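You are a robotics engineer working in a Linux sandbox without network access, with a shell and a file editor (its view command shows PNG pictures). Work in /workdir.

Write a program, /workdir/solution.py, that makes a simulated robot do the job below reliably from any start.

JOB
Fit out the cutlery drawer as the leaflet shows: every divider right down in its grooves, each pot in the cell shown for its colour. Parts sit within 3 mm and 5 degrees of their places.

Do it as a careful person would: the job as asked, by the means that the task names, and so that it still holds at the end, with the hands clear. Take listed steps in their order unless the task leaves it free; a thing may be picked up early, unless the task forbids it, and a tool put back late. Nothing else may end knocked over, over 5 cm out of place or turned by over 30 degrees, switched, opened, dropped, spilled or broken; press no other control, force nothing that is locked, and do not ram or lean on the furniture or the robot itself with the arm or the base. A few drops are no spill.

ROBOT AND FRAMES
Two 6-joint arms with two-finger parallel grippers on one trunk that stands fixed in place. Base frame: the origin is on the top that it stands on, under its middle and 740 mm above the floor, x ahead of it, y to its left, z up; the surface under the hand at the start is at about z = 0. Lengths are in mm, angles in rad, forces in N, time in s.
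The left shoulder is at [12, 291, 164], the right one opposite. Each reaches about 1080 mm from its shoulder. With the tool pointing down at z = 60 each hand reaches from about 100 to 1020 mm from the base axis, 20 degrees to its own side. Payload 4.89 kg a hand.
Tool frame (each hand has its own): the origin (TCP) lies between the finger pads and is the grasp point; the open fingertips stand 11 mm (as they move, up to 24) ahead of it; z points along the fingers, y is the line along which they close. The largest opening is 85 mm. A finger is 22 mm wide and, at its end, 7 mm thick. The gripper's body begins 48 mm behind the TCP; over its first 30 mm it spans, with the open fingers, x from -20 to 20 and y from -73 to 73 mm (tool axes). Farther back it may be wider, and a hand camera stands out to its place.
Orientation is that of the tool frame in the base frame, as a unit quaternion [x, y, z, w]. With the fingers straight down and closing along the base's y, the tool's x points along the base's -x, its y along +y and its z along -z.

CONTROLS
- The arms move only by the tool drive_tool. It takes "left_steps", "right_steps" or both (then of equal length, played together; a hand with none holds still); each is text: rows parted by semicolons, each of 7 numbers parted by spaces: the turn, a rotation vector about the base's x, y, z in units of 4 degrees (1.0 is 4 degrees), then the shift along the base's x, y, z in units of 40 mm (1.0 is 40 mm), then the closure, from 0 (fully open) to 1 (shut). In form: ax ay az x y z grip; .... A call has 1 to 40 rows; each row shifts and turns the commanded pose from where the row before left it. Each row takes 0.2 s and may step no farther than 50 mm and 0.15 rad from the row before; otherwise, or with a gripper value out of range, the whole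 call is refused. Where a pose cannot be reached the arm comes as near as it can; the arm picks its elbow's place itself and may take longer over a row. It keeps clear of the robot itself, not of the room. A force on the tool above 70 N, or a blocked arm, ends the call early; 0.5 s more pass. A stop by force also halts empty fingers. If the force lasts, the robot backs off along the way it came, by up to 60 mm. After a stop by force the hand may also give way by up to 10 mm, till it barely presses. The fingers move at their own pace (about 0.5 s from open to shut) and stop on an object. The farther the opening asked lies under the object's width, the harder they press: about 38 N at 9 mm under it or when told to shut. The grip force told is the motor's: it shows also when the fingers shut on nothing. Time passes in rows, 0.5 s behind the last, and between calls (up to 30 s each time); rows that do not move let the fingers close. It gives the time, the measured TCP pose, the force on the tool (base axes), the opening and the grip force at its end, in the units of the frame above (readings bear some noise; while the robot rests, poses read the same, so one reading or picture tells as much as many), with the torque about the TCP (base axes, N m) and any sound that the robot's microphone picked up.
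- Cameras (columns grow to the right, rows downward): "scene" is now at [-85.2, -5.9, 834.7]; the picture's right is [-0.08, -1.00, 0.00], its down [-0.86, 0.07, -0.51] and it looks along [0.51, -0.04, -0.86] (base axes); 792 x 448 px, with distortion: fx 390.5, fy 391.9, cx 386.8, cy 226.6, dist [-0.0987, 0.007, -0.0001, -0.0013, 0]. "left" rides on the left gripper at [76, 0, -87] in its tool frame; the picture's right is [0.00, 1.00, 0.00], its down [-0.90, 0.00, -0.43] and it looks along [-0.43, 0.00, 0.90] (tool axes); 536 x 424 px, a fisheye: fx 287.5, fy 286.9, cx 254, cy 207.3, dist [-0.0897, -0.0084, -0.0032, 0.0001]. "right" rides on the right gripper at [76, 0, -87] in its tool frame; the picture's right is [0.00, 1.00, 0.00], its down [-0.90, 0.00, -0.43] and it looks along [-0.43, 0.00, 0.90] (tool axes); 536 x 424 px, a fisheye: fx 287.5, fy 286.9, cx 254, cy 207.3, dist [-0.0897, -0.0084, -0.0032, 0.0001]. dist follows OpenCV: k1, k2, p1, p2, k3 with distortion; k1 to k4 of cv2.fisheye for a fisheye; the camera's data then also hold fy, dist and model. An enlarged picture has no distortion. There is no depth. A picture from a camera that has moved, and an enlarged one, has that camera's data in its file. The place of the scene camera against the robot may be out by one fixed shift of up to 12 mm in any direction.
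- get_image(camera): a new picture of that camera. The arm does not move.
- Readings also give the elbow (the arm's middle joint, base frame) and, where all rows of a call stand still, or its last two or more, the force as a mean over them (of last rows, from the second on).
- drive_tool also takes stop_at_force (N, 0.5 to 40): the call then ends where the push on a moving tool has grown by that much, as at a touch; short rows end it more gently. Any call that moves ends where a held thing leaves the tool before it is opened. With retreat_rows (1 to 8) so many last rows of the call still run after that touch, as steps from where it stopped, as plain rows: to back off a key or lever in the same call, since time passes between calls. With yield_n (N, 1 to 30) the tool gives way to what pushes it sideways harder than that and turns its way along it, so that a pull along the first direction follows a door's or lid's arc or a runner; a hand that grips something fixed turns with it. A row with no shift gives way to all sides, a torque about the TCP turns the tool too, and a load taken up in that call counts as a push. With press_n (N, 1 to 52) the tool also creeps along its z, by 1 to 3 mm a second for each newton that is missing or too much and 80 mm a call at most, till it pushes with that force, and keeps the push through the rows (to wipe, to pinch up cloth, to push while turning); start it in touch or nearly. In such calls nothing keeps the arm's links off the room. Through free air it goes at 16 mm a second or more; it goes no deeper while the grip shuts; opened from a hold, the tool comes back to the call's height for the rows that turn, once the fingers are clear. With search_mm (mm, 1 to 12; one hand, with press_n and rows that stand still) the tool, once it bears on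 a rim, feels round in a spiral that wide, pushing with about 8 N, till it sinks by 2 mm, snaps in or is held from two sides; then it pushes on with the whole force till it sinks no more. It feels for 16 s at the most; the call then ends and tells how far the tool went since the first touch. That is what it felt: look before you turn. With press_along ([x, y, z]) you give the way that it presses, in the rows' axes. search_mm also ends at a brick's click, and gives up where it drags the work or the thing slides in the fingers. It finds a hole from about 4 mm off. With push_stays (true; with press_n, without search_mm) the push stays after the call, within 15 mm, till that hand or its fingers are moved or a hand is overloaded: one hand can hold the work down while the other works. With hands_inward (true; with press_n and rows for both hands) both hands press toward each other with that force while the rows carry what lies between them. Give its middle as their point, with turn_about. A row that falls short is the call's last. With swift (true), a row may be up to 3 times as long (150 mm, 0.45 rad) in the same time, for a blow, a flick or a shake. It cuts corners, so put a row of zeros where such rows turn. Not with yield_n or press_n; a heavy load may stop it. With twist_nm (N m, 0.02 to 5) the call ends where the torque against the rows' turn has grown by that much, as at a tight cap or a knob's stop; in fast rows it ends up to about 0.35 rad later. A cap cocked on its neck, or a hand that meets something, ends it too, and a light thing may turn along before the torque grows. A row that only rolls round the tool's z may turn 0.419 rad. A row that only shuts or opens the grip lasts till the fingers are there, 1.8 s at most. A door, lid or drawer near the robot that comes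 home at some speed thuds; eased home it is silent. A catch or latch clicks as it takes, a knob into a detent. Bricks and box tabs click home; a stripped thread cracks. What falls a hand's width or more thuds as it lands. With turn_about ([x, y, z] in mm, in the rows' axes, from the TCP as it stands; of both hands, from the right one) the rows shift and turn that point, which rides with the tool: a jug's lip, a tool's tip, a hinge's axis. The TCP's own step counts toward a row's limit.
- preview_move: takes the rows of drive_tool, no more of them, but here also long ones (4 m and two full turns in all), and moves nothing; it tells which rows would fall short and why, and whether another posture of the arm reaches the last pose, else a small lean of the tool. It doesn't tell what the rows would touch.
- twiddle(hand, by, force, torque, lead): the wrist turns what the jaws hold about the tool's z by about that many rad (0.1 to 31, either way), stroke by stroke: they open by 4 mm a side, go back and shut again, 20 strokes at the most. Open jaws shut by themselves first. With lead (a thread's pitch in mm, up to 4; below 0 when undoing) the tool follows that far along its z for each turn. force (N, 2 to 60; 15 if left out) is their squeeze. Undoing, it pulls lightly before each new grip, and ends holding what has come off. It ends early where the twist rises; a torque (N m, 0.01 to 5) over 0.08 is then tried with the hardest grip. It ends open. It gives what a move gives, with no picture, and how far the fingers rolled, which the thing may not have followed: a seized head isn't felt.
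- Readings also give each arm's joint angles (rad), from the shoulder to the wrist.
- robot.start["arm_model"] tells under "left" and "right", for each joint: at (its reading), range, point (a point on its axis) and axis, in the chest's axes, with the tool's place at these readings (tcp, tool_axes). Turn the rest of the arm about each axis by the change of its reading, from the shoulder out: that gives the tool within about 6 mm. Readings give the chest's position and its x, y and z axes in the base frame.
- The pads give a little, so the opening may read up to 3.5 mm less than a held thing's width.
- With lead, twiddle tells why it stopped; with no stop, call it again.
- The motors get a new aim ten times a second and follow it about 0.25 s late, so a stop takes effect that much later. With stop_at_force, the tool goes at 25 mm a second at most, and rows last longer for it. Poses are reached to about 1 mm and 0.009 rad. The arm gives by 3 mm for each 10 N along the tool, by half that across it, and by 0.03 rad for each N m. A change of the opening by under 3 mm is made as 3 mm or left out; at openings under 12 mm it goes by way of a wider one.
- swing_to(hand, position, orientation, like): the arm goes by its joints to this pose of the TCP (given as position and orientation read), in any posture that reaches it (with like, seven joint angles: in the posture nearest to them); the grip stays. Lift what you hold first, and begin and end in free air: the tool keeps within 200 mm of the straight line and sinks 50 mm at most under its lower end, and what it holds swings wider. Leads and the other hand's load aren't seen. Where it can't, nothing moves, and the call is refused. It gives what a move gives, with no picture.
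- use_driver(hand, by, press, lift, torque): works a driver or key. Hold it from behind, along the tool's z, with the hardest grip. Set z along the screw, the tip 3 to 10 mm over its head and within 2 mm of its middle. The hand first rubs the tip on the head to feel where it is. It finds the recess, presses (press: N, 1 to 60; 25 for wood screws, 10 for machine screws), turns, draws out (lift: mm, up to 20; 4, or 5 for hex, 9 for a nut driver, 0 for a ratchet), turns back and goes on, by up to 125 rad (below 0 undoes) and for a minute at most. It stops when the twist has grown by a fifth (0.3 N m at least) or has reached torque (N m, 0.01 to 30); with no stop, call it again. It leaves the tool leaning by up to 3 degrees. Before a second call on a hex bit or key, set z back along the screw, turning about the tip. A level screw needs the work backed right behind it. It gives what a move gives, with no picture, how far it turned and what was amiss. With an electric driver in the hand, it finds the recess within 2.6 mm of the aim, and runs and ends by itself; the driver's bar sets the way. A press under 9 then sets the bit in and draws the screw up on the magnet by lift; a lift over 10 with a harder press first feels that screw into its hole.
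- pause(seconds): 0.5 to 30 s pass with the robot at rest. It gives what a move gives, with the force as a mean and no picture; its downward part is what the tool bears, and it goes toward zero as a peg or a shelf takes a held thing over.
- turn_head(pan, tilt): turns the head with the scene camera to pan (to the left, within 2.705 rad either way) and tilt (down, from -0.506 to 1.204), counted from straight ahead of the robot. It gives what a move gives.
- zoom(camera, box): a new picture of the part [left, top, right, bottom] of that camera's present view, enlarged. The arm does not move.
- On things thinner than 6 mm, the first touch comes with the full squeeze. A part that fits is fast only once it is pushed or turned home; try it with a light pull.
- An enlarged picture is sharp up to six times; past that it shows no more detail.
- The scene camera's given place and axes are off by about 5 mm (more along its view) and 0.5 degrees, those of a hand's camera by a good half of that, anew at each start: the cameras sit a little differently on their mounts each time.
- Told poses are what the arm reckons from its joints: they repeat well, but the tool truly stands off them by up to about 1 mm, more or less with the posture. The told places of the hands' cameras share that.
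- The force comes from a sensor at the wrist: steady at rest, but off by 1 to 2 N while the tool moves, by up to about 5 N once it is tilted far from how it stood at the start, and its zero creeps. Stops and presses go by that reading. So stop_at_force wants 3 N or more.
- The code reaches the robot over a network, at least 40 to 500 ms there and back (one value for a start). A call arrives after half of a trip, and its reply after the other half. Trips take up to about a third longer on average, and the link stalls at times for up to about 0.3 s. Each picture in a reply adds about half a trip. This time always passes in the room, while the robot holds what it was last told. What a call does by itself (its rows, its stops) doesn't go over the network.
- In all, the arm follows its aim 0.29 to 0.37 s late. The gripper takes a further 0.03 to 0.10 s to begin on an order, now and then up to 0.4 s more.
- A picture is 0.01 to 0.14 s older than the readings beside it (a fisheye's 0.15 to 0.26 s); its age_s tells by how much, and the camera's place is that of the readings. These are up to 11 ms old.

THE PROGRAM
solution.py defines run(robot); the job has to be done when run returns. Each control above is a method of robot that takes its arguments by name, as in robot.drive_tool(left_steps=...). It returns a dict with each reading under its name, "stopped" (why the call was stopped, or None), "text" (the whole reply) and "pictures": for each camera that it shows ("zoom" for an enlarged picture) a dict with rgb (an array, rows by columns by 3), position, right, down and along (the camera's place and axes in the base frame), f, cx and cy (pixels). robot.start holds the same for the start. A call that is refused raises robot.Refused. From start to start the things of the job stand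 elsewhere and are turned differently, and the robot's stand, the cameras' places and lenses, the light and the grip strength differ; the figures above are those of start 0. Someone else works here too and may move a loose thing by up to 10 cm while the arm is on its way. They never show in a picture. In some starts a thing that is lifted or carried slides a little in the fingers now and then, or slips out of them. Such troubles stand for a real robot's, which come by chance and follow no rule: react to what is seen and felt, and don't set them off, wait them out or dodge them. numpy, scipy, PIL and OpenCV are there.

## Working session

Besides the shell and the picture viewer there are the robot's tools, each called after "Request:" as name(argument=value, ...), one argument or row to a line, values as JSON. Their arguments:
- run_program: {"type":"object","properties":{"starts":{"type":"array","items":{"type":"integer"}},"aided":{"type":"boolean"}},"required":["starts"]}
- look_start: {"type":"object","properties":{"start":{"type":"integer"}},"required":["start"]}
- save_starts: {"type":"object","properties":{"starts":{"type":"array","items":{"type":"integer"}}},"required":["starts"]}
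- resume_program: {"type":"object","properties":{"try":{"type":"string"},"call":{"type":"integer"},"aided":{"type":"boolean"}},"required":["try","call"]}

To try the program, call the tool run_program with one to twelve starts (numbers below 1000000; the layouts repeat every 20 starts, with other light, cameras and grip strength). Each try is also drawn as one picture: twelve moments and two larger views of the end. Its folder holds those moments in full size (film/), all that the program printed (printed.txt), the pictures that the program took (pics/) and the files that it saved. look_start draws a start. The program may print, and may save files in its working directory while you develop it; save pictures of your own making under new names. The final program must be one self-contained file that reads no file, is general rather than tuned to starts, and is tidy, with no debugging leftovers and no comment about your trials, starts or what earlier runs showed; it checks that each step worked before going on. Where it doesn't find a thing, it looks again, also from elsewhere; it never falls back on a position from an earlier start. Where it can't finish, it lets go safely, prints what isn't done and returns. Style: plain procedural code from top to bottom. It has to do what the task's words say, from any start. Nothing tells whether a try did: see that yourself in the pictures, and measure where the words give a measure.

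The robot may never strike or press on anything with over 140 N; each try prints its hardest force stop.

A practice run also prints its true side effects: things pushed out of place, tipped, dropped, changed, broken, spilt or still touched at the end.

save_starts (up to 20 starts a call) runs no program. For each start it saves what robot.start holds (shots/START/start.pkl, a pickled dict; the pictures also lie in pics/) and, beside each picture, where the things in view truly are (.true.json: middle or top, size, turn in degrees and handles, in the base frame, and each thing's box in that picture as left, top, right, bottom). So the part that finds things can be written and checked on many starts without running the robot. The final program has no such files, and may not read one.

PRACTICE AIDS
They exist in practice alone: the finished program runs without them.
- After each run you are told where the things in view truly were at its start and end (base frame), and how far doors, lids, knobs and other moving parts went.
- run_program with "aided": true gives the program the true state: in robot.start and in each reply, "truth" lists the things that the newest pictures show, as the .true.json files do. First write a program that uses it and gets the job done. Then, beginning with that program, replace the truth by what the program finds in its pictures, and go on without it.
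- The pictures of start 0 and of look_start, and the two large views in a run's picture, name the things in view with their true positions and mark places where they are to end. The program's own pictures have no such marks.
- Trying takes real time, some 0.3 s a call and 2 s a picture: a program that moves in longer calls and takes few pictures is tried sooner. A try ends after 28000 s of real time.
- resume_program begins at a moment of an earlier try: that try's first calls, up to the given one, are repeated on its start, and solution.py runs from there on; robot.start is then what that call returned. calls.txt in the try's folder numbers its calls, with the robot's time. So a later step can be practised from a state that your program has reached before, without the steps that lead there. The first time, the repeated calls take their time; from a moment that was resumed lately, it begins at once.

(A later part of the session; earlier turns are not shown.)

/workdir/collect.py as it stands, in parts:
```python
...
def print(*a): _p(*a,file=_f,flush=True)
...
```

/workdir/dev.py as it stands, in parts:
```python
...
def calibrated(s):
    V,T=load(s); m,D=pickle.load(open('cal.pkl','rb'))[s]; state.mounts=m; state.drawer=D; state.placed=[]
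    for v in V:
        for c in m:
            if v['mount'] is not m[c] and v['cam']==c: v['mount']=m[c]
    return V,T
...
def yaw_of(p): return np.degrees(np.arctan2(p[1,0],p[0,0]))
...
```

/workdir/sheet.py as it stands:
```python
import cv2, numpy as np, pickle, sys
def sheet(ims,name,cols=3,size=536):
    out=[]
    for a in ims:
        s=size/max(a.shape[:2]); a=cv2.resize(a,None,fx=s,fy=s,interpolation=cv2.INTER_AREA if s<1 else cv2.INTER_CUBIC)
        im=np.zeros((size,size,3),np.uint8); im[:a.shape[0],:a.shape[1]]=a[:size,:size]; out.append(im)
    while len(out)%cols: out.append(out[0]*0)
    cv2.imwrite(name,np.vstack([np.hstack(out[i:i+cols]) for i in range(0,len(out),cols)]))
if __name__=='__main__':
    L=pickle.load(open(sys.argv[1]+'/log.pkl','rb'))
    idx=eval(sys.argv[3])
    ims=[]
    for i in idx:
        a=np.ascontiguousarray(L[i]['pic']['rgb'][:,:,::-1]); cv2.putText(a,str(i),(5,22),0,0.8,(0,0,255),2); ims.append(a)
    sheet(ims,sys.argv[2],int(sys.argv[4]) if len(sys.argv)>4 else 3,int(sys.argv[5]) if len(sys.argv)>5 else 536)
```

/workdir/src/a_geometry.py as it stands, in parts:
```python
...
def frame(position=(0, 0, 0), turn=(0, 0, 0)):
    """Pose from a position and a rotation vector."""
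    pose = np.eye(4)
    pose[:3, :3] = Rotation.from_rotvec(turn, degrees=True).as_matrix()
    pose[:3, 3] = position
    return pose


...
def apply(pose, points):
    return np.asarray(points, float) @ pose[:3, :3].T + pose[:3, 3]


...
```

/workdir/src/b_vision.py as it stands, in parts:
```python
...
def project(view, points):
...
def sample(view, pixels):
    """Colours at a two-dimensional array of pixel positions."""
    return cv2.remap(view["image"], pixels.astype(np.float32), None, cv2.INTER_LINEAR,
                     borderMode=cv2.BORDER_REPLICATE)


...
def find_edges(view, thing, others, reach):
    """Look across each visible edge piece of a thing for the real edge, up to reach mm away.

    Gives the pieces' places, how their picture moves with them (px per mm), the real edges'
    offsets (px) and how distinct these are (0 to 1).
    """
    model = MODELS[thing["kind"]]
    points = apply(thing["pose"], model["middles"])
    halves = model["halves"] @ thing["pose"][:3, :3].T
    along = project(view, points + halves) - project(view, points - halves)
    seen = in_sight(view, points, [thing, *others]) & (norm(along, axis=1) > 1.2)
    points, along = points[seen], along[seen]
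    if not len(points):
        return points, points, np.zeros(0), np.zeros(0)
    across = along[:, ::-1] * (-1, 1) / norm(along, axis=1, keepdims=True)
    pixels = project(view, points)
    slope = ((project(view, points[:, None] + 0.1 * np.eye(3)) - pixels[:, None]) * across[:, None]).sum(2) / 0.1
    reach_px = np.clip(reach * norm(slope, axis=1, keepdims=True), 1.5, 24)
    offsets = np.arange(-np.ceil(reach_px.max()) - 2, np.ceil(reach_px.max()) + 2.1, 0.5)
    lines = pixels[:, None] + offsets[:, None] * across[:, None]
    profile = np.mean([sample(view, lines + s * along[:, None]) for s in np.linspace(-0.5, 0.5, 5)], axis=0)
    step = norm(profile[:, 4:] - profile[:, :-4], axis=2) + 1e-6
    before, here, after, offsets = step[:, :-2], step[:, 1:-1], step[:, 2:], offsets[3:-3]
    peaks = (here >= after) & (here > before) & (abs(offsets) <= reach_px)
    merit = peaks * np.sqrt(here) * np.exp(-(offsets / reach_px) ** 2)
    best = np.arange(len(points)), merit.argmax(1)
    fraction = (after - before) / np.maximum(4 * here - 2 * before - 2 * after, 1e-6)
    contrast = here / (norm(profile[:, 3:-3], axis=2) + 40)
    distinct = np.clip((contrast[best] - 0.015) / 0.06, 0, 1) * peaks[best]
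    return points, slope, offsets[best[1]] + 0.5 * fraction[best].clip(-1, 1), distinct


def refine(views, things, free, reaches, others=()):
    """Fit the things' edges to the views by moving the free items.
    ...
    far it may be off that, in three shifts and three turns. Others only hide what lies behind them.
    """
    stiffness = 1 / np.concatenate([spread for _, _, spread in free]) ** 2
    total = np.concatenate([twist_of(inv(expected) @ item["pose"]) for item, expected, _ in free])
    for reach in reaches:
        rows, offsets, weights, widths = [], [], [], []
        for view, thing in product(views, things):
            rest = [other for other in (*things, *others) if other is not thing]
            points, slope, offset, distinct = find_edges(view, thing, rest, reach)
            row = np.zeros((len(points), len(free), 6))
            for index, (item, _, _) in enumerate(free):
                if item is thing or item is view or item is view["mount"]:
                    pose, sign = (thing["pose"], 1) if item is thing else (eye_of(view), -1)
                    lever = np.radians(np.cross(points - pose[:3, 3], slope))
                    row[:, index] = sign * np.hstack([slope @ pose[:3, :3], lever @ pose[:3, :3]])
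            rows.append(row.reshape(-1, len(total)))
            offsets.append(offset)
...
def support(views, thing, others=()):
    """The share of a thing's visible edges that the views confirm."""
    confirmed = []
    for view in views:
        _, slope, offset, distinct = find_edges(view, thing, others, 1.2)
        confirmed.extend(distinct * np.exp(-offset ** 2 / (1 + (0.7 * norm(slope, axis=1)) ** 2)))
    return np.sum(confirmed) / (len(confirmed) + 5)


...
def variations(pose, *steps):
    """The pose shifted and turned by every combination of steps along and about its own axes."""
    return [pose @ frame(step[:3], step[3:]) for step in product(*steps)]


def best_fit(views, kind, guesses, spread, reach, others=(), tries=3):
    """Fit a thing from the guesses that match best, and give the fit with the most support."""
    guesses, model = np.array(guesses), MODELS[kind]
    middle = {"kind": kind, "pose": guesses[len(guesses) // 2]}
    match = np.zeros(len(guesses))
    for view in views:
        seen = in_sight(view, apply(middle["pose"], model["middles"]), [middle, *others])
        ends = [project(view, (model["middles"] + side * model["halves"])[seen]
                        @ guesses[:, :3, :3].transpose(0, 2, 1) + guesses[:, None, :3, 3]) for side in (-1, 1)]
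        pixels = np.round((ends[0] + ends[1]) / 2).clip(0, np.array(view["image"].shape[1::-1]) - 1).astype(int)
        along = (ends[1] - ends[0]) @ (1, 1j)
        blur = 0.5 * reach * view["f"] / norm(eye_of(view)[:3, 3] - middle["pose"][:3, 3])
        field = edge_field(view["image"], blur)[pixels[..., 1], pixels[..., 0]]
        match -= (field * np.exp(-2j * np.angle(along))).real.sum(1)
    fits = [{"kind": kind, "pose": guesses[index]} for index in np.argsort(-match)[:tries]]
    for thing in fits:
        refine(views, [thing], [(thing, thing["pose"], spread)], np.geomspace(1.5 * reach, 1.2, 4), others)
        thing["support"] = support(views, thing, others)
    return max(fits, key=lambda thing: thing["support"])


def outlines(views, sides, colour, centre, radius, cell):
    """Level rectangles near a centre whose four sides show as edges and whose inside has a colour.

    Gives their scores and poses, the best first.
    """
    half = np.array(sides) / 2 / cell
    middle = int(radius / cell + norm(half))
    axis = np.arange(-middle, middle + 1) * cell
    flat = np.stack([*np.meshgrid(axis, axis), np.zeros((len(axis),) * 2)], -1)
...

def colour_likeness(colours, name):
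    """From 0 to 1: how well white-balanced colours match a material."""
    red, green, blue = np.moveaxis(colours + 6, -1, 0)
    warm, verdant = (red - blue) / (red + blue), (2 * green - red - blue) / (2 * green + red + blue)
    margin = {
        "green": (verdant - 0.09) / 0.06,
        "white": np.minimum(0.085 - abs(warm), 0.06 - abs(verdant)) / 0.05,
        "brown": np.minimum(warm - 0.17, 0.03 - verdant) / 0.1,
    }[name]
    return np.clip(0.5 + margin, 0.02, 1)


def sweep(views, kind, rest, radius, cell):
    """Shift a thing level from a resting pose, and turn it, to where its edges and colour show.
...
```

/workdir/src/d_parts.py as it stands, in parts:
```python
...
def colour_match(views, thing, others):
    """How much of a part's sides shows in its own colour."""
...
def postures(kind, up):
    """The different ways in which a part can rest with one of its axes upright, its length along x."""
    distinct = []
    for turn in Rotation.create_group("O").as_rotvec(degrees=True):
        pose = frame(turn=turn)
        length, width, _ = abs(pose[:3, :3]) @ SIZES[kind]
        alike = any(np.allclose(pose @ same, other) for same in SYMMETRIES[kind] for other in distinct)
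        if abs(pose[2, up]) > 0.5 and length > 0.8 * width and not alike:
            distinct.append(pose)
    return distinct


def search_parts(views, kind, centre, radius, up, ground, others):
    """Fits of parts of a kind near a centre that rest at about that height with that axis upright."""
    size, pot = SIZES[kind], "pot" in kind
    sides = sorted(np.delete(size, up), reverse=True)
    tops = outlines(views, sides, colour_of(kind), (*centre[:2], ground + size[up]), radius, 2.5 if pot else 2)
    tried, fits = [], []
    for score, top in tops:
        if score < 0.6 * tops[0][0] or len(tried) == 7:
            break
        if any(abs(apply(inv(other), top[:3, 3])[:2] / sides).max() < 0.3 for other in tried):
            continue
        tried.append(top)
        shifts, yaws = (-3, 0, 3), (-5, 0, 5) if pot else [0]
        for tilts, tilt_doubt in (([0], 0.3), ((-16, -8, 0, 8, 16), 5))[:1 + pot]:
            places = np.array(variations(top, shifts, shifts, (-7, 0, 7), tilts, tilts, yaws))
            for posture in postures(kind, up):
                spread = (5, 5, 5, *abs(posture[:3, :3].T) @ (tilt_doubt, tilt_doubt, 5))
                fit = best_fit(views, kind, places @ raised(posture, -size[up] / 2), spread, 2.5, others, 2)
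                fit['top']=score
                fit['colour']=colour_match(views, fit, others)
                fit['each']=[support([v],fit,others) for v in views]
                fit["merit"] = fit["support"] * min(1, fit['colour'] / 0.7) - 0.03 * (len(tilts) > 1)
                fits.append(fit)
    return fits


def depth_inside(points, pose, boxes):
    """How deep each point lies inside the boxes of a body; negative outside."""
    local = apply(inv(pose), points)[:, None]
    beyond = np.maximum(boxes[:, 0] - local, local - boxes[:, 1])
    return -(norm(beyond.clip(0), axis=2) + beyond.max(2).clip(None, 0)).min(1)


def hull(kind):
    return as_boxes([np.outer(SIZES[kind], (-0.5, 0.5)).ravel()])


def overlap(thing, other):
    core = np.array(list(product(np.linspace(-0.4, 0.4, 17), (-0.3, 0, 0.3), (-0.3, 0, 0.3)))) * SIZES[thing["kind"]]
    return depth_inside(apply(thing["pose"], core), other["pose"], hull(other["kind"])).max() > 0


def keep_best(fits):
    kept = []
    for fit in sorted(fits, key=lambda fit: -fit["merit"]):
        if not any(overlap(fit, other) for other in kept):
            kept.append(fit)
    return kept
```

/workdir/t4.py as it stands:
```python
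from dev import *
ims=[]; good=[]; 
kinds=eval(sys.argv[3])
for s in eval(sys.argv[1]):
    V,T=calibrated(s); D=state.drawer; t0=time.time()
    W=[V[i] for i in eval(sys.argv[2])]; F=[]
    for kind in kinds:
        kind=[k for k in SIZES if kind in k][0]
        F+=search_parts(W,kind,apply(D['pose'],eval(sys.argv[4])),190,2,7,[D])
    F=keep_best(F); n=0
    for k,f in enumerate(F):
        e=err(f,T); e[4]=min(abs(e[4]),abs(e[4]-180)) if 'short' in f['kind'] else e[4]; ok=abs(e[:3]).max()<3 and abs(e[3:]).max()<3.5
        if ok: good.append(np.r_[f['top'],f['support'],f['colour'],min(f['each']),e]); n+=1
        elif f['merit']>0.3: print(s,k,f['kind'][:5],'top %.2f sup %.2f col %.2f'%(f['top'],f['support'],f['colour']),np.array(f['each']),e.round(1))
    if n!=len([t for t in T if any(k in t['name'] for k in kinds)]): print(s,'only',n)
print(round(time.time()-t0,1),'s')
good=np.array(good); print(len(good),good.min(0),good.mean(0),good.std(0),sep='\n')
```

```bash
cd /workdir && cat > t7.py <<'EOF'
from dev import *
import matplotlib; matplotlib.use('Agg')
import matplotlib.pyplot as plt
fig,ax=plt.subplots(2,2,figsize=(14,11)); ax=ax.ravel()
for s in range(20):
    V,T=calibrated(s); D=state.drawer; c=D['pose'][:3,3]
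    xs=np.linspace(-110,110,12)
    sets={'top':([(x,354.5,42) for x in xs]+[(x,220,42) for x in xs if abs(x-53)>12],'r',(3,4,9)),
          'side':([(x,225,25) for x in xs]+[(x,270,30) for x in xs],'k',(4,)),
          'board':([(x,y,-8) for x in (-150,140) for y in np.linspace(200,330,6)],'y',(3,4)),
          'table':([(x,y,-20) for x in (-230,-200) for y in np.linspace(200,330,6)],'b',(4,)),
          'shadow':([(x,240,-8) for x in xs[3:9]],'g',(3,)),
          'stop':([(x,y,42) for x in (-115,-70,-25) for y in (-270,-250,-230)],'m',(15,16)),
          'sside':([(x+5,y,30) for x in (-115,-70) for y in (-270,-250,-230)],'c',(15,)),}
    for n,(P,col,idx) in sets.items():
        for i in idx:
            q=sample(V[i],project(V[i],apply(D['pose'],P)[None]))[0]/V[i]['mount']['white']+6
            r,g,b=q.T
            ax[0].plot((r-b)/(r+b),(2*g-r-b)/(2*g+r+b),col+'.',ms=2)
            ax[1].plot((r-b)/(r+b),(r+g+b)/3,col+'.',ms=2)
            ax[2].plot((r-g)/(r+g),(g-b)/(g+b),col+'.',ms=2)
            ax[3].plot((r-g)/(r+g),(r+g+b)/3,col+'.',ms=2)
for a in ax: a.grid()
plt.tight_layout(); plt.savefig('v/a.png',dpi=90)
EOF
python t7.py
```

```text
Traceback (most recent call last):
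  File "/workdir/t7.py", line 2, in <module>
    import matplotlib; matplotlib.use('Agg')
    ^^^^^^^^^^^^^^^^^
ModuleNotFoundError: No module named 'matplotlib'
```

View /workdir/v/a.png

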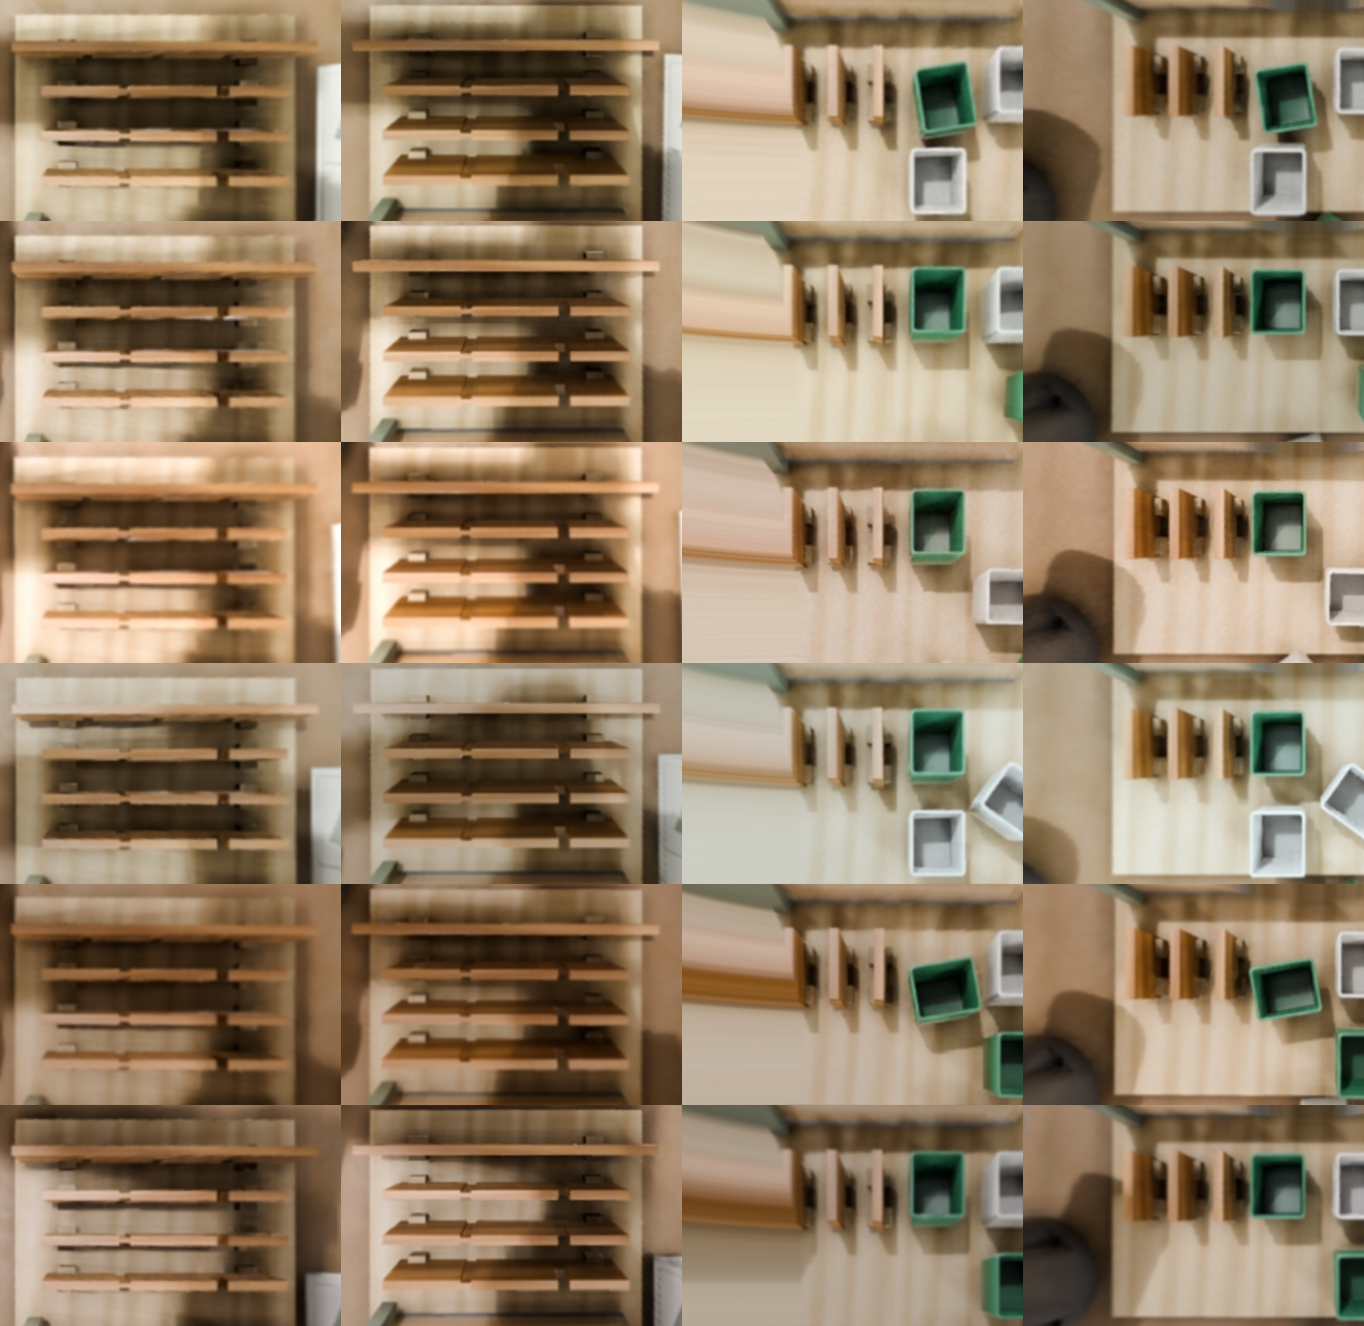

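```bash
cd /workdir && cat > t7.py <<'EOF'
from dev import *
R={}
for s in range(20):
    V,T=calibrated(s); D=state.drawer; c=D['pose'][:3,3]
    xs=np.linspace(-110,110,12)
    sets={'top':([(x,354.5,42) for x in xs]+[(x,220,42) for x in xs if abs(x-53)>12],'r',(3,4,9)),
          'side':([(x,225,25) for x in xs]+[(x,270,30) for x in xs],'k',(4,)),
          'board':([(x,y,-8) for x in (-150,140) for y in np.linspace(200,330,6)],'y',(3,4)),
          'table':([(x,y,-20) for x in (-230,-200) for y in np.linspace(200,330,6)],'b',(4,)),
          'shadow':([(x,240,-8) for x in xs[3:9]],'g',(3,)),
          'stop':([(x,y,42) for x in (-115,-70,-25) for y in (-270,-250,-230)],'m',(15,16)),
          'sside':([(x+5,y,30) for x in (-115,-70) for y in (-270,-250,-230)],'c',(15,)),}
    for n,(P,col,idx) in sets.items():
        for i in idx:
            q=sample(V[i],project(V[i],apply(D['pose'],P)[None]))[0]/V[i]['mount']['white']+6
            r,g,b=q.T
            R.setdefault(n,[]).extend(np.c_[(r-b)/(r+b),(2*g-r-b)/(2*g+r+b),(r-g)/(r+g),(r+g+b)/300])
for n in R: print('%7s'%n,*np.percentile(R[n],[2,20,50,80,98],axis=0).T.round(2))
EOF
python t7.py
```

```text
    top [0.11 0.18 0.29 0.38 0.48] [-0.02 -0.01 -0.01  0.    0.01] [0.06 0.09 0.13 0.16 0.2 ] [0.65 1.14 1.45 1.75 2.15]
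   side [0.35 0.49 0.53 0.57 0.64] [-0.04 -0.01 -0.    0.01  0.02] [0.16 0.2  0.21 0.23 0.27] [0.2  0.36 0.51 0.77 1.11]
  board [0.07 0.11 0.2  0.26 0.33] [-0.    0.01  0.01  0.02  0.02] [0.03 0.05 0.08 0.1  0.13] [0.72 1.14 1.43 1.84 2.3 ]
  table [0.13 0.17 0.28 0.32 0.37] [-0.01 -0.    0.    0.01  0.02] [0.06 0.08 0.12 0.13 0.15] [0.45 0.75 1.01 1.54 1.76]
 shadow [0.14 0.17 0.28 0.37 0.44] [-0.01  0.01  0.01  0.02  0.02] [0.05 0.07 0.11 0.14 0.17] [0.2  0.36 0.93 1.5  1.98]
   stop [0.14 0.18 0.23 0.29 0.42] [-0.01 -0.01 -0.01 -0.    0.  ] [0.07 0.09 0.11 0.13 0.18] [1.1  1.44 1.64 1.89 2.2 ]
  sside [0.53 0.57 0.62 0.66 0.75] [-0.01  0.01  0.01  0.02  0.04] [0.2  0.21 0.22 0.23 0.25] [0.43 0.58 0.75 0.88 1.06]
```

```bash
cd /workdir && python - <<'EOF'
s=open('src/b_vision.py').read()
a=s.index('def outlines'); b=s.index('def colour_likeness')
open('outlines_old.py','w').write(s[a:b])
s=s[:a]+s[b:]
s=s.replace('''        "brown": np.minimum(warm - 0.17, 0.03 - verdant) / 0.1,
''','''        "brown": np.minimum(np.interp(warm, (0.03, 0.15, 0.45), (-0.5, 0.25, 0.5)), (0.06 - verdant) / 0.05),
''')
s=s.replace('''    offsets (px) and how distinct these are (0 to 1).''','''    offsets (px), how distinct these are (0 to 1) and how much each piece counts.''')
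s=s.replace("return points, points, np.zeros(0), np.zeros(0)","return points, points, *np.zeros((3, 0))")
s=s.replace("0.5 * fraction[best].clip(-1, 1), distinct","0.5 * fraction[best].clip(-1, 1), distinct, model[\"weights\"][seen]")
s=s.replace("points, slope, offset, distinct = find_edges","points, slope, offset, distinct, _ = find_edges")
s=s.replace('''    confirmed = []
    for view in views:
        _, slope, offset, distinct = find_edges(view, thing, others, 1.2)
        confirmed.extend(distinct * np.exp(-offset ** 2 / (1 + (0.7 * norm(slope, axis=1)) ** 2)))
    return np.sum(confirmed) / (len(confirmed) + 5)
''','''    confirmed, visible = 0, 4
    for view in views:
        _, slope, offset, distinct, weights = find_edges(view, thing, others, 1.2)
        confirmed += weights @ (distinct * np.exp(-offset ** 2 / (1 + (0.7 * norm(slope, axis=1)) ** 2)))
        visible += weights.sum()
    return confirmed / visible
''')
s=s.replace('''        match -= (field * np.exp(-2j * np.angle(along))).real.sum(1)
    fits = [{"kind": kind, "pose": guesses[index]} for index in np.argsort(-match)[:tries]]
    for thing in fits:
        refine(views, [thing], [(thing, thing["pose"], spread)], np.geomspace(1.5 * reach, 1.2, 4), others)
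        thing["support"] = support(views, thing, others)
''','''        match -= (field * np.exp(-2j * np.angle(along))).real @ model["weights"][seen]
    marks = model["middles"][::9] @ guesses[:, :3, :3].transpose(0, 2, 1) + guesses[:, None, :3, 3]
    fits = []
    while len(fits) < tries and match.max() > -np.inf:
        index = match.argmax()
        match[norm(marks - marks[index], axis=2).max(1) < 1.7 * reach] = -np.inf
        thing = {"kind": kind, "pose": guesses[index]}
        refine(views, [thing], [(thing, thing["pose"], spread)], np.geomspace(1.5 * reach, 1.2, 4), others)
        fits.append(dict(thing, support=support(views, thing, others)))
''')
open('src/b_vision.py','w').write(s)
s=open('src/d_parts.py').read()
a=s.index('def search_parts'); b=s.index('def depth_inside')
s=s[:a]+'''def search_parts(views, kind, centre, radius, up, ground, others):
    """Fits of parts of a kind near a centre that rest at about that height with that axis upright."""
    size, pot = np.array(SIZES[kind]), "pot" in kind
    fits = []
    for posture in postures(kind, up):
        extent = abs(posture[:3, :3]) @ size
        peaks = sweep(views, kind, frame((*centre[:2], ground + size[up] / 2)) @ posture, radius, 3 if pot else 2)
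        tried = []
        for score, pose in peaks:
            place = pose @ inv(posture)
            if score < 0.35 * peaks[0][0] or len(tried) == 6:
                break
            if any(abs(apply(inv(other), place[:3, 3]) / extent).max() < 0.35 for other in tried):
                continue
            tried.append(place)
            slides = np.arange(-0.3 * extent[0], 0.3 * extent[0], 2)
            guesses = np.array(variations(place, slides, (-2, 0, 2), [0], [0], [0], [0])) @ posture
            fit = best_fit(views, kind, guesses, (5, 5, 3, *abs(posture[:3, :3].T) @ (0.3, 0.3, 5)), 2, others, 3)
            fit['top']=score
            fit['colour']=colour_match(views, fit, others)
            fit['each']=[support([v],fit,others) for v in views]
            fit["merit"] = fit["support"] * min(1, fit['colour'] / 0.7)
            fits.append(fit)
    return fits


'''+s[b:]
s=s.replace('''        if abs(pose[2, up]) > 0.5 and length''','''        if (pose[2, up] if up == 2 else abs(pose[2, up])) > 0.5 and length''')
open('src/d_parts.py','w').write(s)
EOF
sed -i 's/,190,2,7,/,130,2,12,/' t4.py
python t4.py "range(0,20,2)" "[3,4]" "['length','cross']" "(0,280,0)" | cut -c1-150 | tail -50
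```

```text
0 4 lengt top 0.25 sup 0.52 col 0.92 [0.47 0.55] [   7.   -10.3   -4.  -179.9    0.5]
0 5 cross top 0.28 sup 0.49 col 0.85 [0.47 0.49] [ 3.1  9.9 -4.9 -0.2  0.4]
0 6 cross top 0.24 sup 0.42 col 0.92 [0.41 0.4 ] [ 29.  -10.6  -0.6  -0.    0.4]
2 4 lengt top 0.28 sup 0.46 col 0.86 [0.37 0.53] [   3.    34.5    3.2 -179.9    0.6]
2 5 cross top 0.19 sup 0.38 col 0.86 [0.35 0.39] [-23.8 -79.9  -0.5  -0.2   0.2]
4 4 lengt top 0.25 sup 0.51 col 0.89 [0.58 0.44] [ 20.2 -10.6  -3.6 179.8   0.6]
4 5 lengt top 0.27 sup 0.50 col 0.88 [0.44 0.53] [ 7.4 33.9  0.4 -0.1  0.6]
6 3 lengt top 0.25 sup 0.52 col 0.83 [0.6  0.43] [ 17.8  -9.5  -4.5 179.9   0.4]
6 4 cross top 0.23 sup 0.50 col 0.76 [0.45 0.55] [-6.8 10.1 -3.6  0.2  0.5]
6 5 cross top 0.20 sup 0.46 col 0.90 [0.4  0.51] [-7.1 51.3 -3.9  0.1  0.1]
6 only 3
8 3 cross top 0.25 sup 0.45 col 0.80 [0.39 0.52] [ 8.3  9.4 -2.6 -0.1  0.4]
8 4 lengt top 0.24 sup 0.40 col 0.90 [0.35 0.44] [-6.8 33.8  0.6  0.2  0.5]
8 5 cross top 0.20 sup 0.36 col 0.85 [0.29 0.4 ] [-14.1 -55.8  -6.5  -0.1   0.6]
8 only 3
10 3 cross top 0.28 sup 0.49 col 0.87 [0.49 0.42] [ 8.   9.8 -2.9 -0.1  0.4]
10 4 cross top 0.26 sup 0.49 col 0.90 [0.45 0.49] [-35.  -10.7   0.1   0.2   0.5]
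10 5 lengt top 0.23 sup 0.47 col 0.85 [0.53 0.4 ] [ 12.8  -9.4   0.1 179.8   0.7]
10 only 3
12 4 lengt top 0.24 sup 0.50 col 0.88 [0.54 0.45] [  19.   -10.4   -4.  -179.9    0.5]
12 5 lengt top 0.23 sup 0.46 col 0.87 [0.43 0.46] [10.5 34.4 -1.4  0.   0.6]
14 2 lengt top 0.27 sup 0.47 col 0.94 [0.52 0.42] [  1.   -9.9  -4.1 179.6   0.4]
14 3 cross top 0.27 sup 0.41 col 0.89 [0.38 0.42] [-6.8 10.4 -2.3 -0.5  0.4]
14 4 lengt top 0.24 sup 0.39 col 0.96 [0.39 0.37] [10.8 35.2  0.9 -0.1  0. ]
14 only 2
16 4 cross top 0.30 sup 0.53 col 0.92 [0.52 0.48] [ 1.9 10.6 -6.5 -0.1  0.4]
16 5 cross top 0.24 sup 0.50 col 0.89 [0.51 0.46] [-16.9 -54.8  -4.4  -0.1   0.5]
18 4 lengt top 0.25 sup 0.50 col 0.83 [0.55 0.43] [ 17.6 -10.7  -2.5 179.8   0.4]
18 5 cross top 0.27 sup 0.49 col 0.88 [0.45 0.52] [-8.4  9.2 -4.1  0.   0.4]
18 6 cross top 0.21 sup 0.47 col 0.87 [0.4  0.52] [-4.1 49.7 -3.9  0.   0.3]
18 7 lengt top 0.25 sup 0.39 col 0.90 [0.4  0.36] [-17.6  34.2  -1.7  -0.    0.2]
6.3 s
35
[ 0.21  0.68  0.71  0.58 -1.46 -1.69 -2.94 -0.31  0.03]
[ 0.3   0.76  0.9   0.7   0.24 -0.42 -1.19 -0.03  0.17]
[0.05 0.04 0.06 0.06 0.6  0.55 1.02 0.1  0.1 ]
```

```bash
cd /workdir && python - <<'EOF'
s=open('src/d_parts.py').read()
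a=s.index('def search_parts'); b=s.index('def depth_inside')
s=s[:a]+'''def fit_near(views, kind, pose, others):
    """Fit a part that rests roughly at a pose."""
    if "pot" in kind:
        top, shifts, tilts = frame((0, 0, 27)), (-3, 0, 3), (-16, -8, 0, 8, 16)
        trials = [(np.array(variations(pose @ top, shifts, shifts, (-7, 0, 7), tilt, tilt, (-5, 0, 5))) @ inv(top),
                   (5, 5, 5, doubt, doubt, 5), cost) for tilt, doubt, cost in (([0], 0.3, 0), (tilts, 5, 0.03))]
    else:
        slides = np.arange(-0.25, 0.25, 2 / SIZES[kind][0]) * SIZES[kind][0]
        trials = [(variations(pose, slides, range(-12, 13, 2), [0], [0], [0], [0]), (5, 5, 0.5, 0.3, 0.1, 3), 0)]
    fits = []
    for guesses, spread, cost in trials:
        fit = best_fit(views, kind, guesses, spread, 2.2, others, 2)
        fit['colour']=colour_match(views, fit, others)
        fit['each']=[support([v],fit,others) for v in views]
        fits.append(dict(fit, merit=fit["support"] * min(1, fit['colour'] / 0.7) - cost))
    return max(fits, key=lambda fit: fit["merit"])


def search_parts(views, kind, centre, radius, up, ground, others):
    """Fits of parts of a kind near a centre that rest at about that height with that axis upright."""
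    size, pot = np.array(SIZES[kind]), "pot" in kind
    fits = []
    for posture in postures(kind, up):
        peaks = sweep(views, kind, frame((*centre[:2], ground + size[up] / 2)) @ posture, radius, 3 if pot else 2)
        tried = []
        for score, pose in peaks:
            if score < 0.3 * peaks[0][0] or len(tried) == 7:
                break
            if all(abs(apply(inv(other), pose[:3, 3]) / (size + 20)).max() > 0.25 for other in tried):
                tried.append(pose)
                fits.append(dict(fit_near(views, kind, pose, others),top=score))
    return fits


'''+s[b:]
open('src/d_parts.py','w').write(s)
EOF
sed -i 's/,130,2,12,/,float(sys.argv[5]),2,float(sys.argv[6]),/; s/merit.\]>0.3/merit'"'"']>0.5/' t4.py
(python t4.py "range(20)" "[3,4]" "['length','cross']" "(0,280,0)" 130 12 | cut -c1-150 | tail -30 > o1.txt &
python t4.py "range(20)" "[10,11,15]" "['green','white']" "(70,-340,0)" 190 7 | cut -c1-150 | tail -30 > o2.txt; wait); cat o1.txt o2.txt
```

```text
1 only 3
7 only 2
8 only 3
9 3 cross top 0.30 sup 0.66 col 0.80 [0.61 0.67] [-4.2 -0.2 -0.2 -0.1  0. ]
9 only 3
14 only 2
15 only 3
19 only 3
6.7 s
71
[ 0.19  0.62  0.7   0.5  -0.83 -1.48 -1.03 -0.31  0.  ]
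[ 0.28  0.74  0.9   0.68  0.21 -0.41 -0.35 -0.01  0.14]
[0.05 0.04 0.06 0.06 0.52 0.49 0.25 0.09 0.1 ]
6 3 green top 0.36 sup 0.56 col 0.99 [0.59 0.55 0.48] [-0.8  0.2  2.3 -0.7 -6.1]
6 only 3
9 3 white top 0.38 sup 0.64 col 0.98 [0.58 0.6  0.67] [-0.7  0.   0.3 -0.5  3.9]
9 only 3
17 3 white top 0.39 sup 0.58 col 1.00 [0.61 0.5  0.57] [ 0.5 -0.8 -1.   0.2  3.6]
17 only 3
4.3 s
77
[ 0.22  0.54  0.74  0.45 -1.26 -1.82 -1.18 -0.97 -0.5 ]
[ 0.45  0.69  0.95  0.64 -0.08 -0.31  0.55  0.05  0.25]
[0.09 0.06 0.07 0.06 0.59 0.69 0.79 0.33 0.38]
```

```bash
cd /workdir && cat > t8.py <<'EOF'
from dev import *
for s in (7,14):
    V,T=calibrated(s); D=state.drawer; W=[V[3],V[4]]
    for kind in ('lengthwise divider',):
        for f in search_parts(W,kind,apply(D['pose'],(0,280,0)),130,2,12,[D]):
            print(s,kind[:4],(f['pose'][:3,3]-D['pose'][:3,3]).round(),round(yaw_of(f['pose'])),'%.2f %.2f'%(f['top'],f['merit']))
EOF
python t8.py
```

```text
7 leng [ 23. 354.  17.] -180 0.38 0.60
7 leng [-21. 349.  17.] -177 0.31 0.38
7 leng [ -5. 309.  17.] 0 0.30 0.70
7 leng [ -7. 354.  17.] 180 0.26 0.59
7 leng [ 23. 354.  17.] -180 0.26 0.60
7 leng [ 10. 336.  17.] -167 0.26 0.24
7 leng [ 32. 354.  17.] -180 0.25 0.56
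7 leng [ 17. 354.  17.] -180 0.35 0.58
7 leng [ -6. 309.  17.] 0 0.32 0.70
7 leng [ 67. 354.  17.] 0 0.27 0.48
7 leng [-12. 354.  17.] 0 0.25 0.60
7 leng [-19. 354.  17.] 180 0.23 0.59
7 leng [ -2. 330.  17.] 11 0.23 0.29
7 leng [  1. 354.  17.] 0 0.23 0.58
14 leng [ 26. 355.  17.] 180 0.41 0.67
14 leng [ -5. 310.  17.] 0 0.37 0.77
14 leng [ 22. 350.  17.] -177 0.34 0.35
14 leng [ -4. 355.  17.] 180 0.29 0.65
14 leng [ 35. 355.  17.] 180 0.29 0.61
14 leng [ -7. 338.  17.] -167 0.28 0.31
14 leng [ 14. 310.  17.] 180 0.27 0.65
14 leng [ -5. 310.  17.] 0 0.39 0.77
14 leng [  0. 355.  17.] 180 0.38 0.65
14 leng [ 25. 355.  17.] 0 0.30 0.67
14 leng [ -4. 355.  17.] 180 0.28 0.65
14 leng [ 14. 310.  17.] 180 0.26 0.65
14 leng [  7. 332.  17.] 11 0.25 0.31
14 leng [  4. 355.  17.] 0 0.24 0.64
```

```bash
cd /workdir && python - <<'EOF'
s=open('src/d_parts.py').read()
a=s.index('        tried = []'); b=s.index('def depth_inside')
s=s[:a]+'''        tried, taken = [], list(others)
        for score, pose in peaks:
            if score < 0.25 * peaks[0][0] or len(tried) == 7:
                break
            if (all(abs(apply(inv(other), pose[:3, 3]) / (size + 20)).max() > 0.2 for other in tried)
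                    and not any(overlap({"kind": kind, "pose": pose}, other, 3) for other in taken)):
                tried.append(pose)
                fits.append(dict(fit_near(views, kind, pose, others),top=score))
                taken += [fits[-1]] * int(fits[-1]["merit"] > 0.52)
    return fits


'''+s[b:]
a=s.index('def overlap'); b=s.index('def keep_best')
s=s[:a]+'''def overlap(thing, other, gap=0):
    """Whether the core of a part lies in another thing, or within a gap of it."""
    core = np.array(list(product(np.linspace(-0.4, 0.4, 25), (-0.3, 0, 0.3), (-0.3, 0, 0.3)))) * SIZES[thing["kind"]]
    boxes = hull(other["kind"]) if other["kind"] in SIZES else MODELS[other["kind"]]["boxes"]
    return depth_inside(apply(thing["pose"], core), other["pose"], boxes).max() > -gap


'''+s[b:]
open('src/d_parts.py','w').write(s)
EOF
(python t4.py "range(20)" "[3,4]" "['length','cross']" "(0,280,0)" 130 12 | cut -c1-150 | tail -30 > o1.txt &
python t4.py "range(20)" "[10,15,16]" "['short']" "(-20,-300,0)" 160 12 | cut -c1-150 | tail -30 > o2.txt; wait); cat o1.txt o2.txt
```

```text
9 3 cross top 0.30 sup 0.66 col 0.80 [0.61 0.67] [-4.2 -0.2 -0.2 -0.1  0. ]
9 only 3
6.9 s
79
[ 0.18  0.62  0.7   0.5  -0.83 -1.48 -1.03 -0.31  0.  ]
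[ 0.27  0.74  0.9   0.67  0.2  -0.42 -0.37 -0.02  0.15]
[0.06 0.04 0.06 0.06 0.51 0.49 0.26 0.1  0.1 ]
0 2 short top 0.32 sup 0.50 col 0.92 [0.51 0.46 0.44] [11.  -5.6  0.3  0.3  0.2]
0 only 2
2 3 short top 0.14 sup 0.50 col 0.92 [0.42 0.52 0.45] [ 9.4 -0.4  0.3 -0.   0.2]
4 2 short top 0.32 sup 0.59 col 0.94 [0.43 0.56 0.61] [10.  -4.  -0.1  0.3  0.2]
4 only 2
9 2 short top 0.27 sup 0.51 col 0.92 [0.48 0.54 0.37] [ 9.9 -3.6  0.   0.3  0.1]
9 only 2
11 3 short top 0.16 sup 0.52 col 0.94 [0.56 0.41 0.49] [ 10.7 -13.1   0.2   0.4   0.3]
12 2 short top 0.29 sup 0.59 col 0.90 [0.58 0.5  0.55] [10.4 -3.5  0.3  0.   0.1]
12 only 2
14 2 short top 0.33 sup 0.59 col 0.94 [0.45 0.53 0.62] [10.2 -3.2 -0.  -0.1  0.2]
14 only 2
16 3 short top 0.20 sup 0.57 col 0.95 [0.51 0.56 0.5 ] [10.  -3.7  0.1  0.7  0.2]
1.1 s
55
[ 0.23  0.6   0.79  0.4  -1.05 -1.38 -0.37 -0.63  0.  ]
[ 0.33  0.72  0.88  0.59  0.07 -0.41  0.17  0.06  0.09]
[0.05 0.06 0.04 0.1  0.55 0.47 0.21 0.24 0.06]
```

```bash
cd /workdir && python -c "
from dev import *
ims=[]
for s in range(0,20,3):
    V,T=calibrated(s); ims.append(V[2]['rgb'][:,:,::-1]); print(V[2]['rgb'].shape,V[2]['f'])
ims.append(V[0]['rgb'][:,:,::-1]); ims.append(calibrated(4)[0][0]['rgb'][:,:,::-1])
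sheet(ims,'v/a.png',3,600)
"
```

```text
(447, 792, 3) 1054.5
(447, 792, 3) 1045.5
(447, 792, 3) 986.0
(447, 792, 3) 965.2
(447, 792, 3) 1067.6
(447, 792, 3) 1102.3
(447, 792, 3) 1006.8
```

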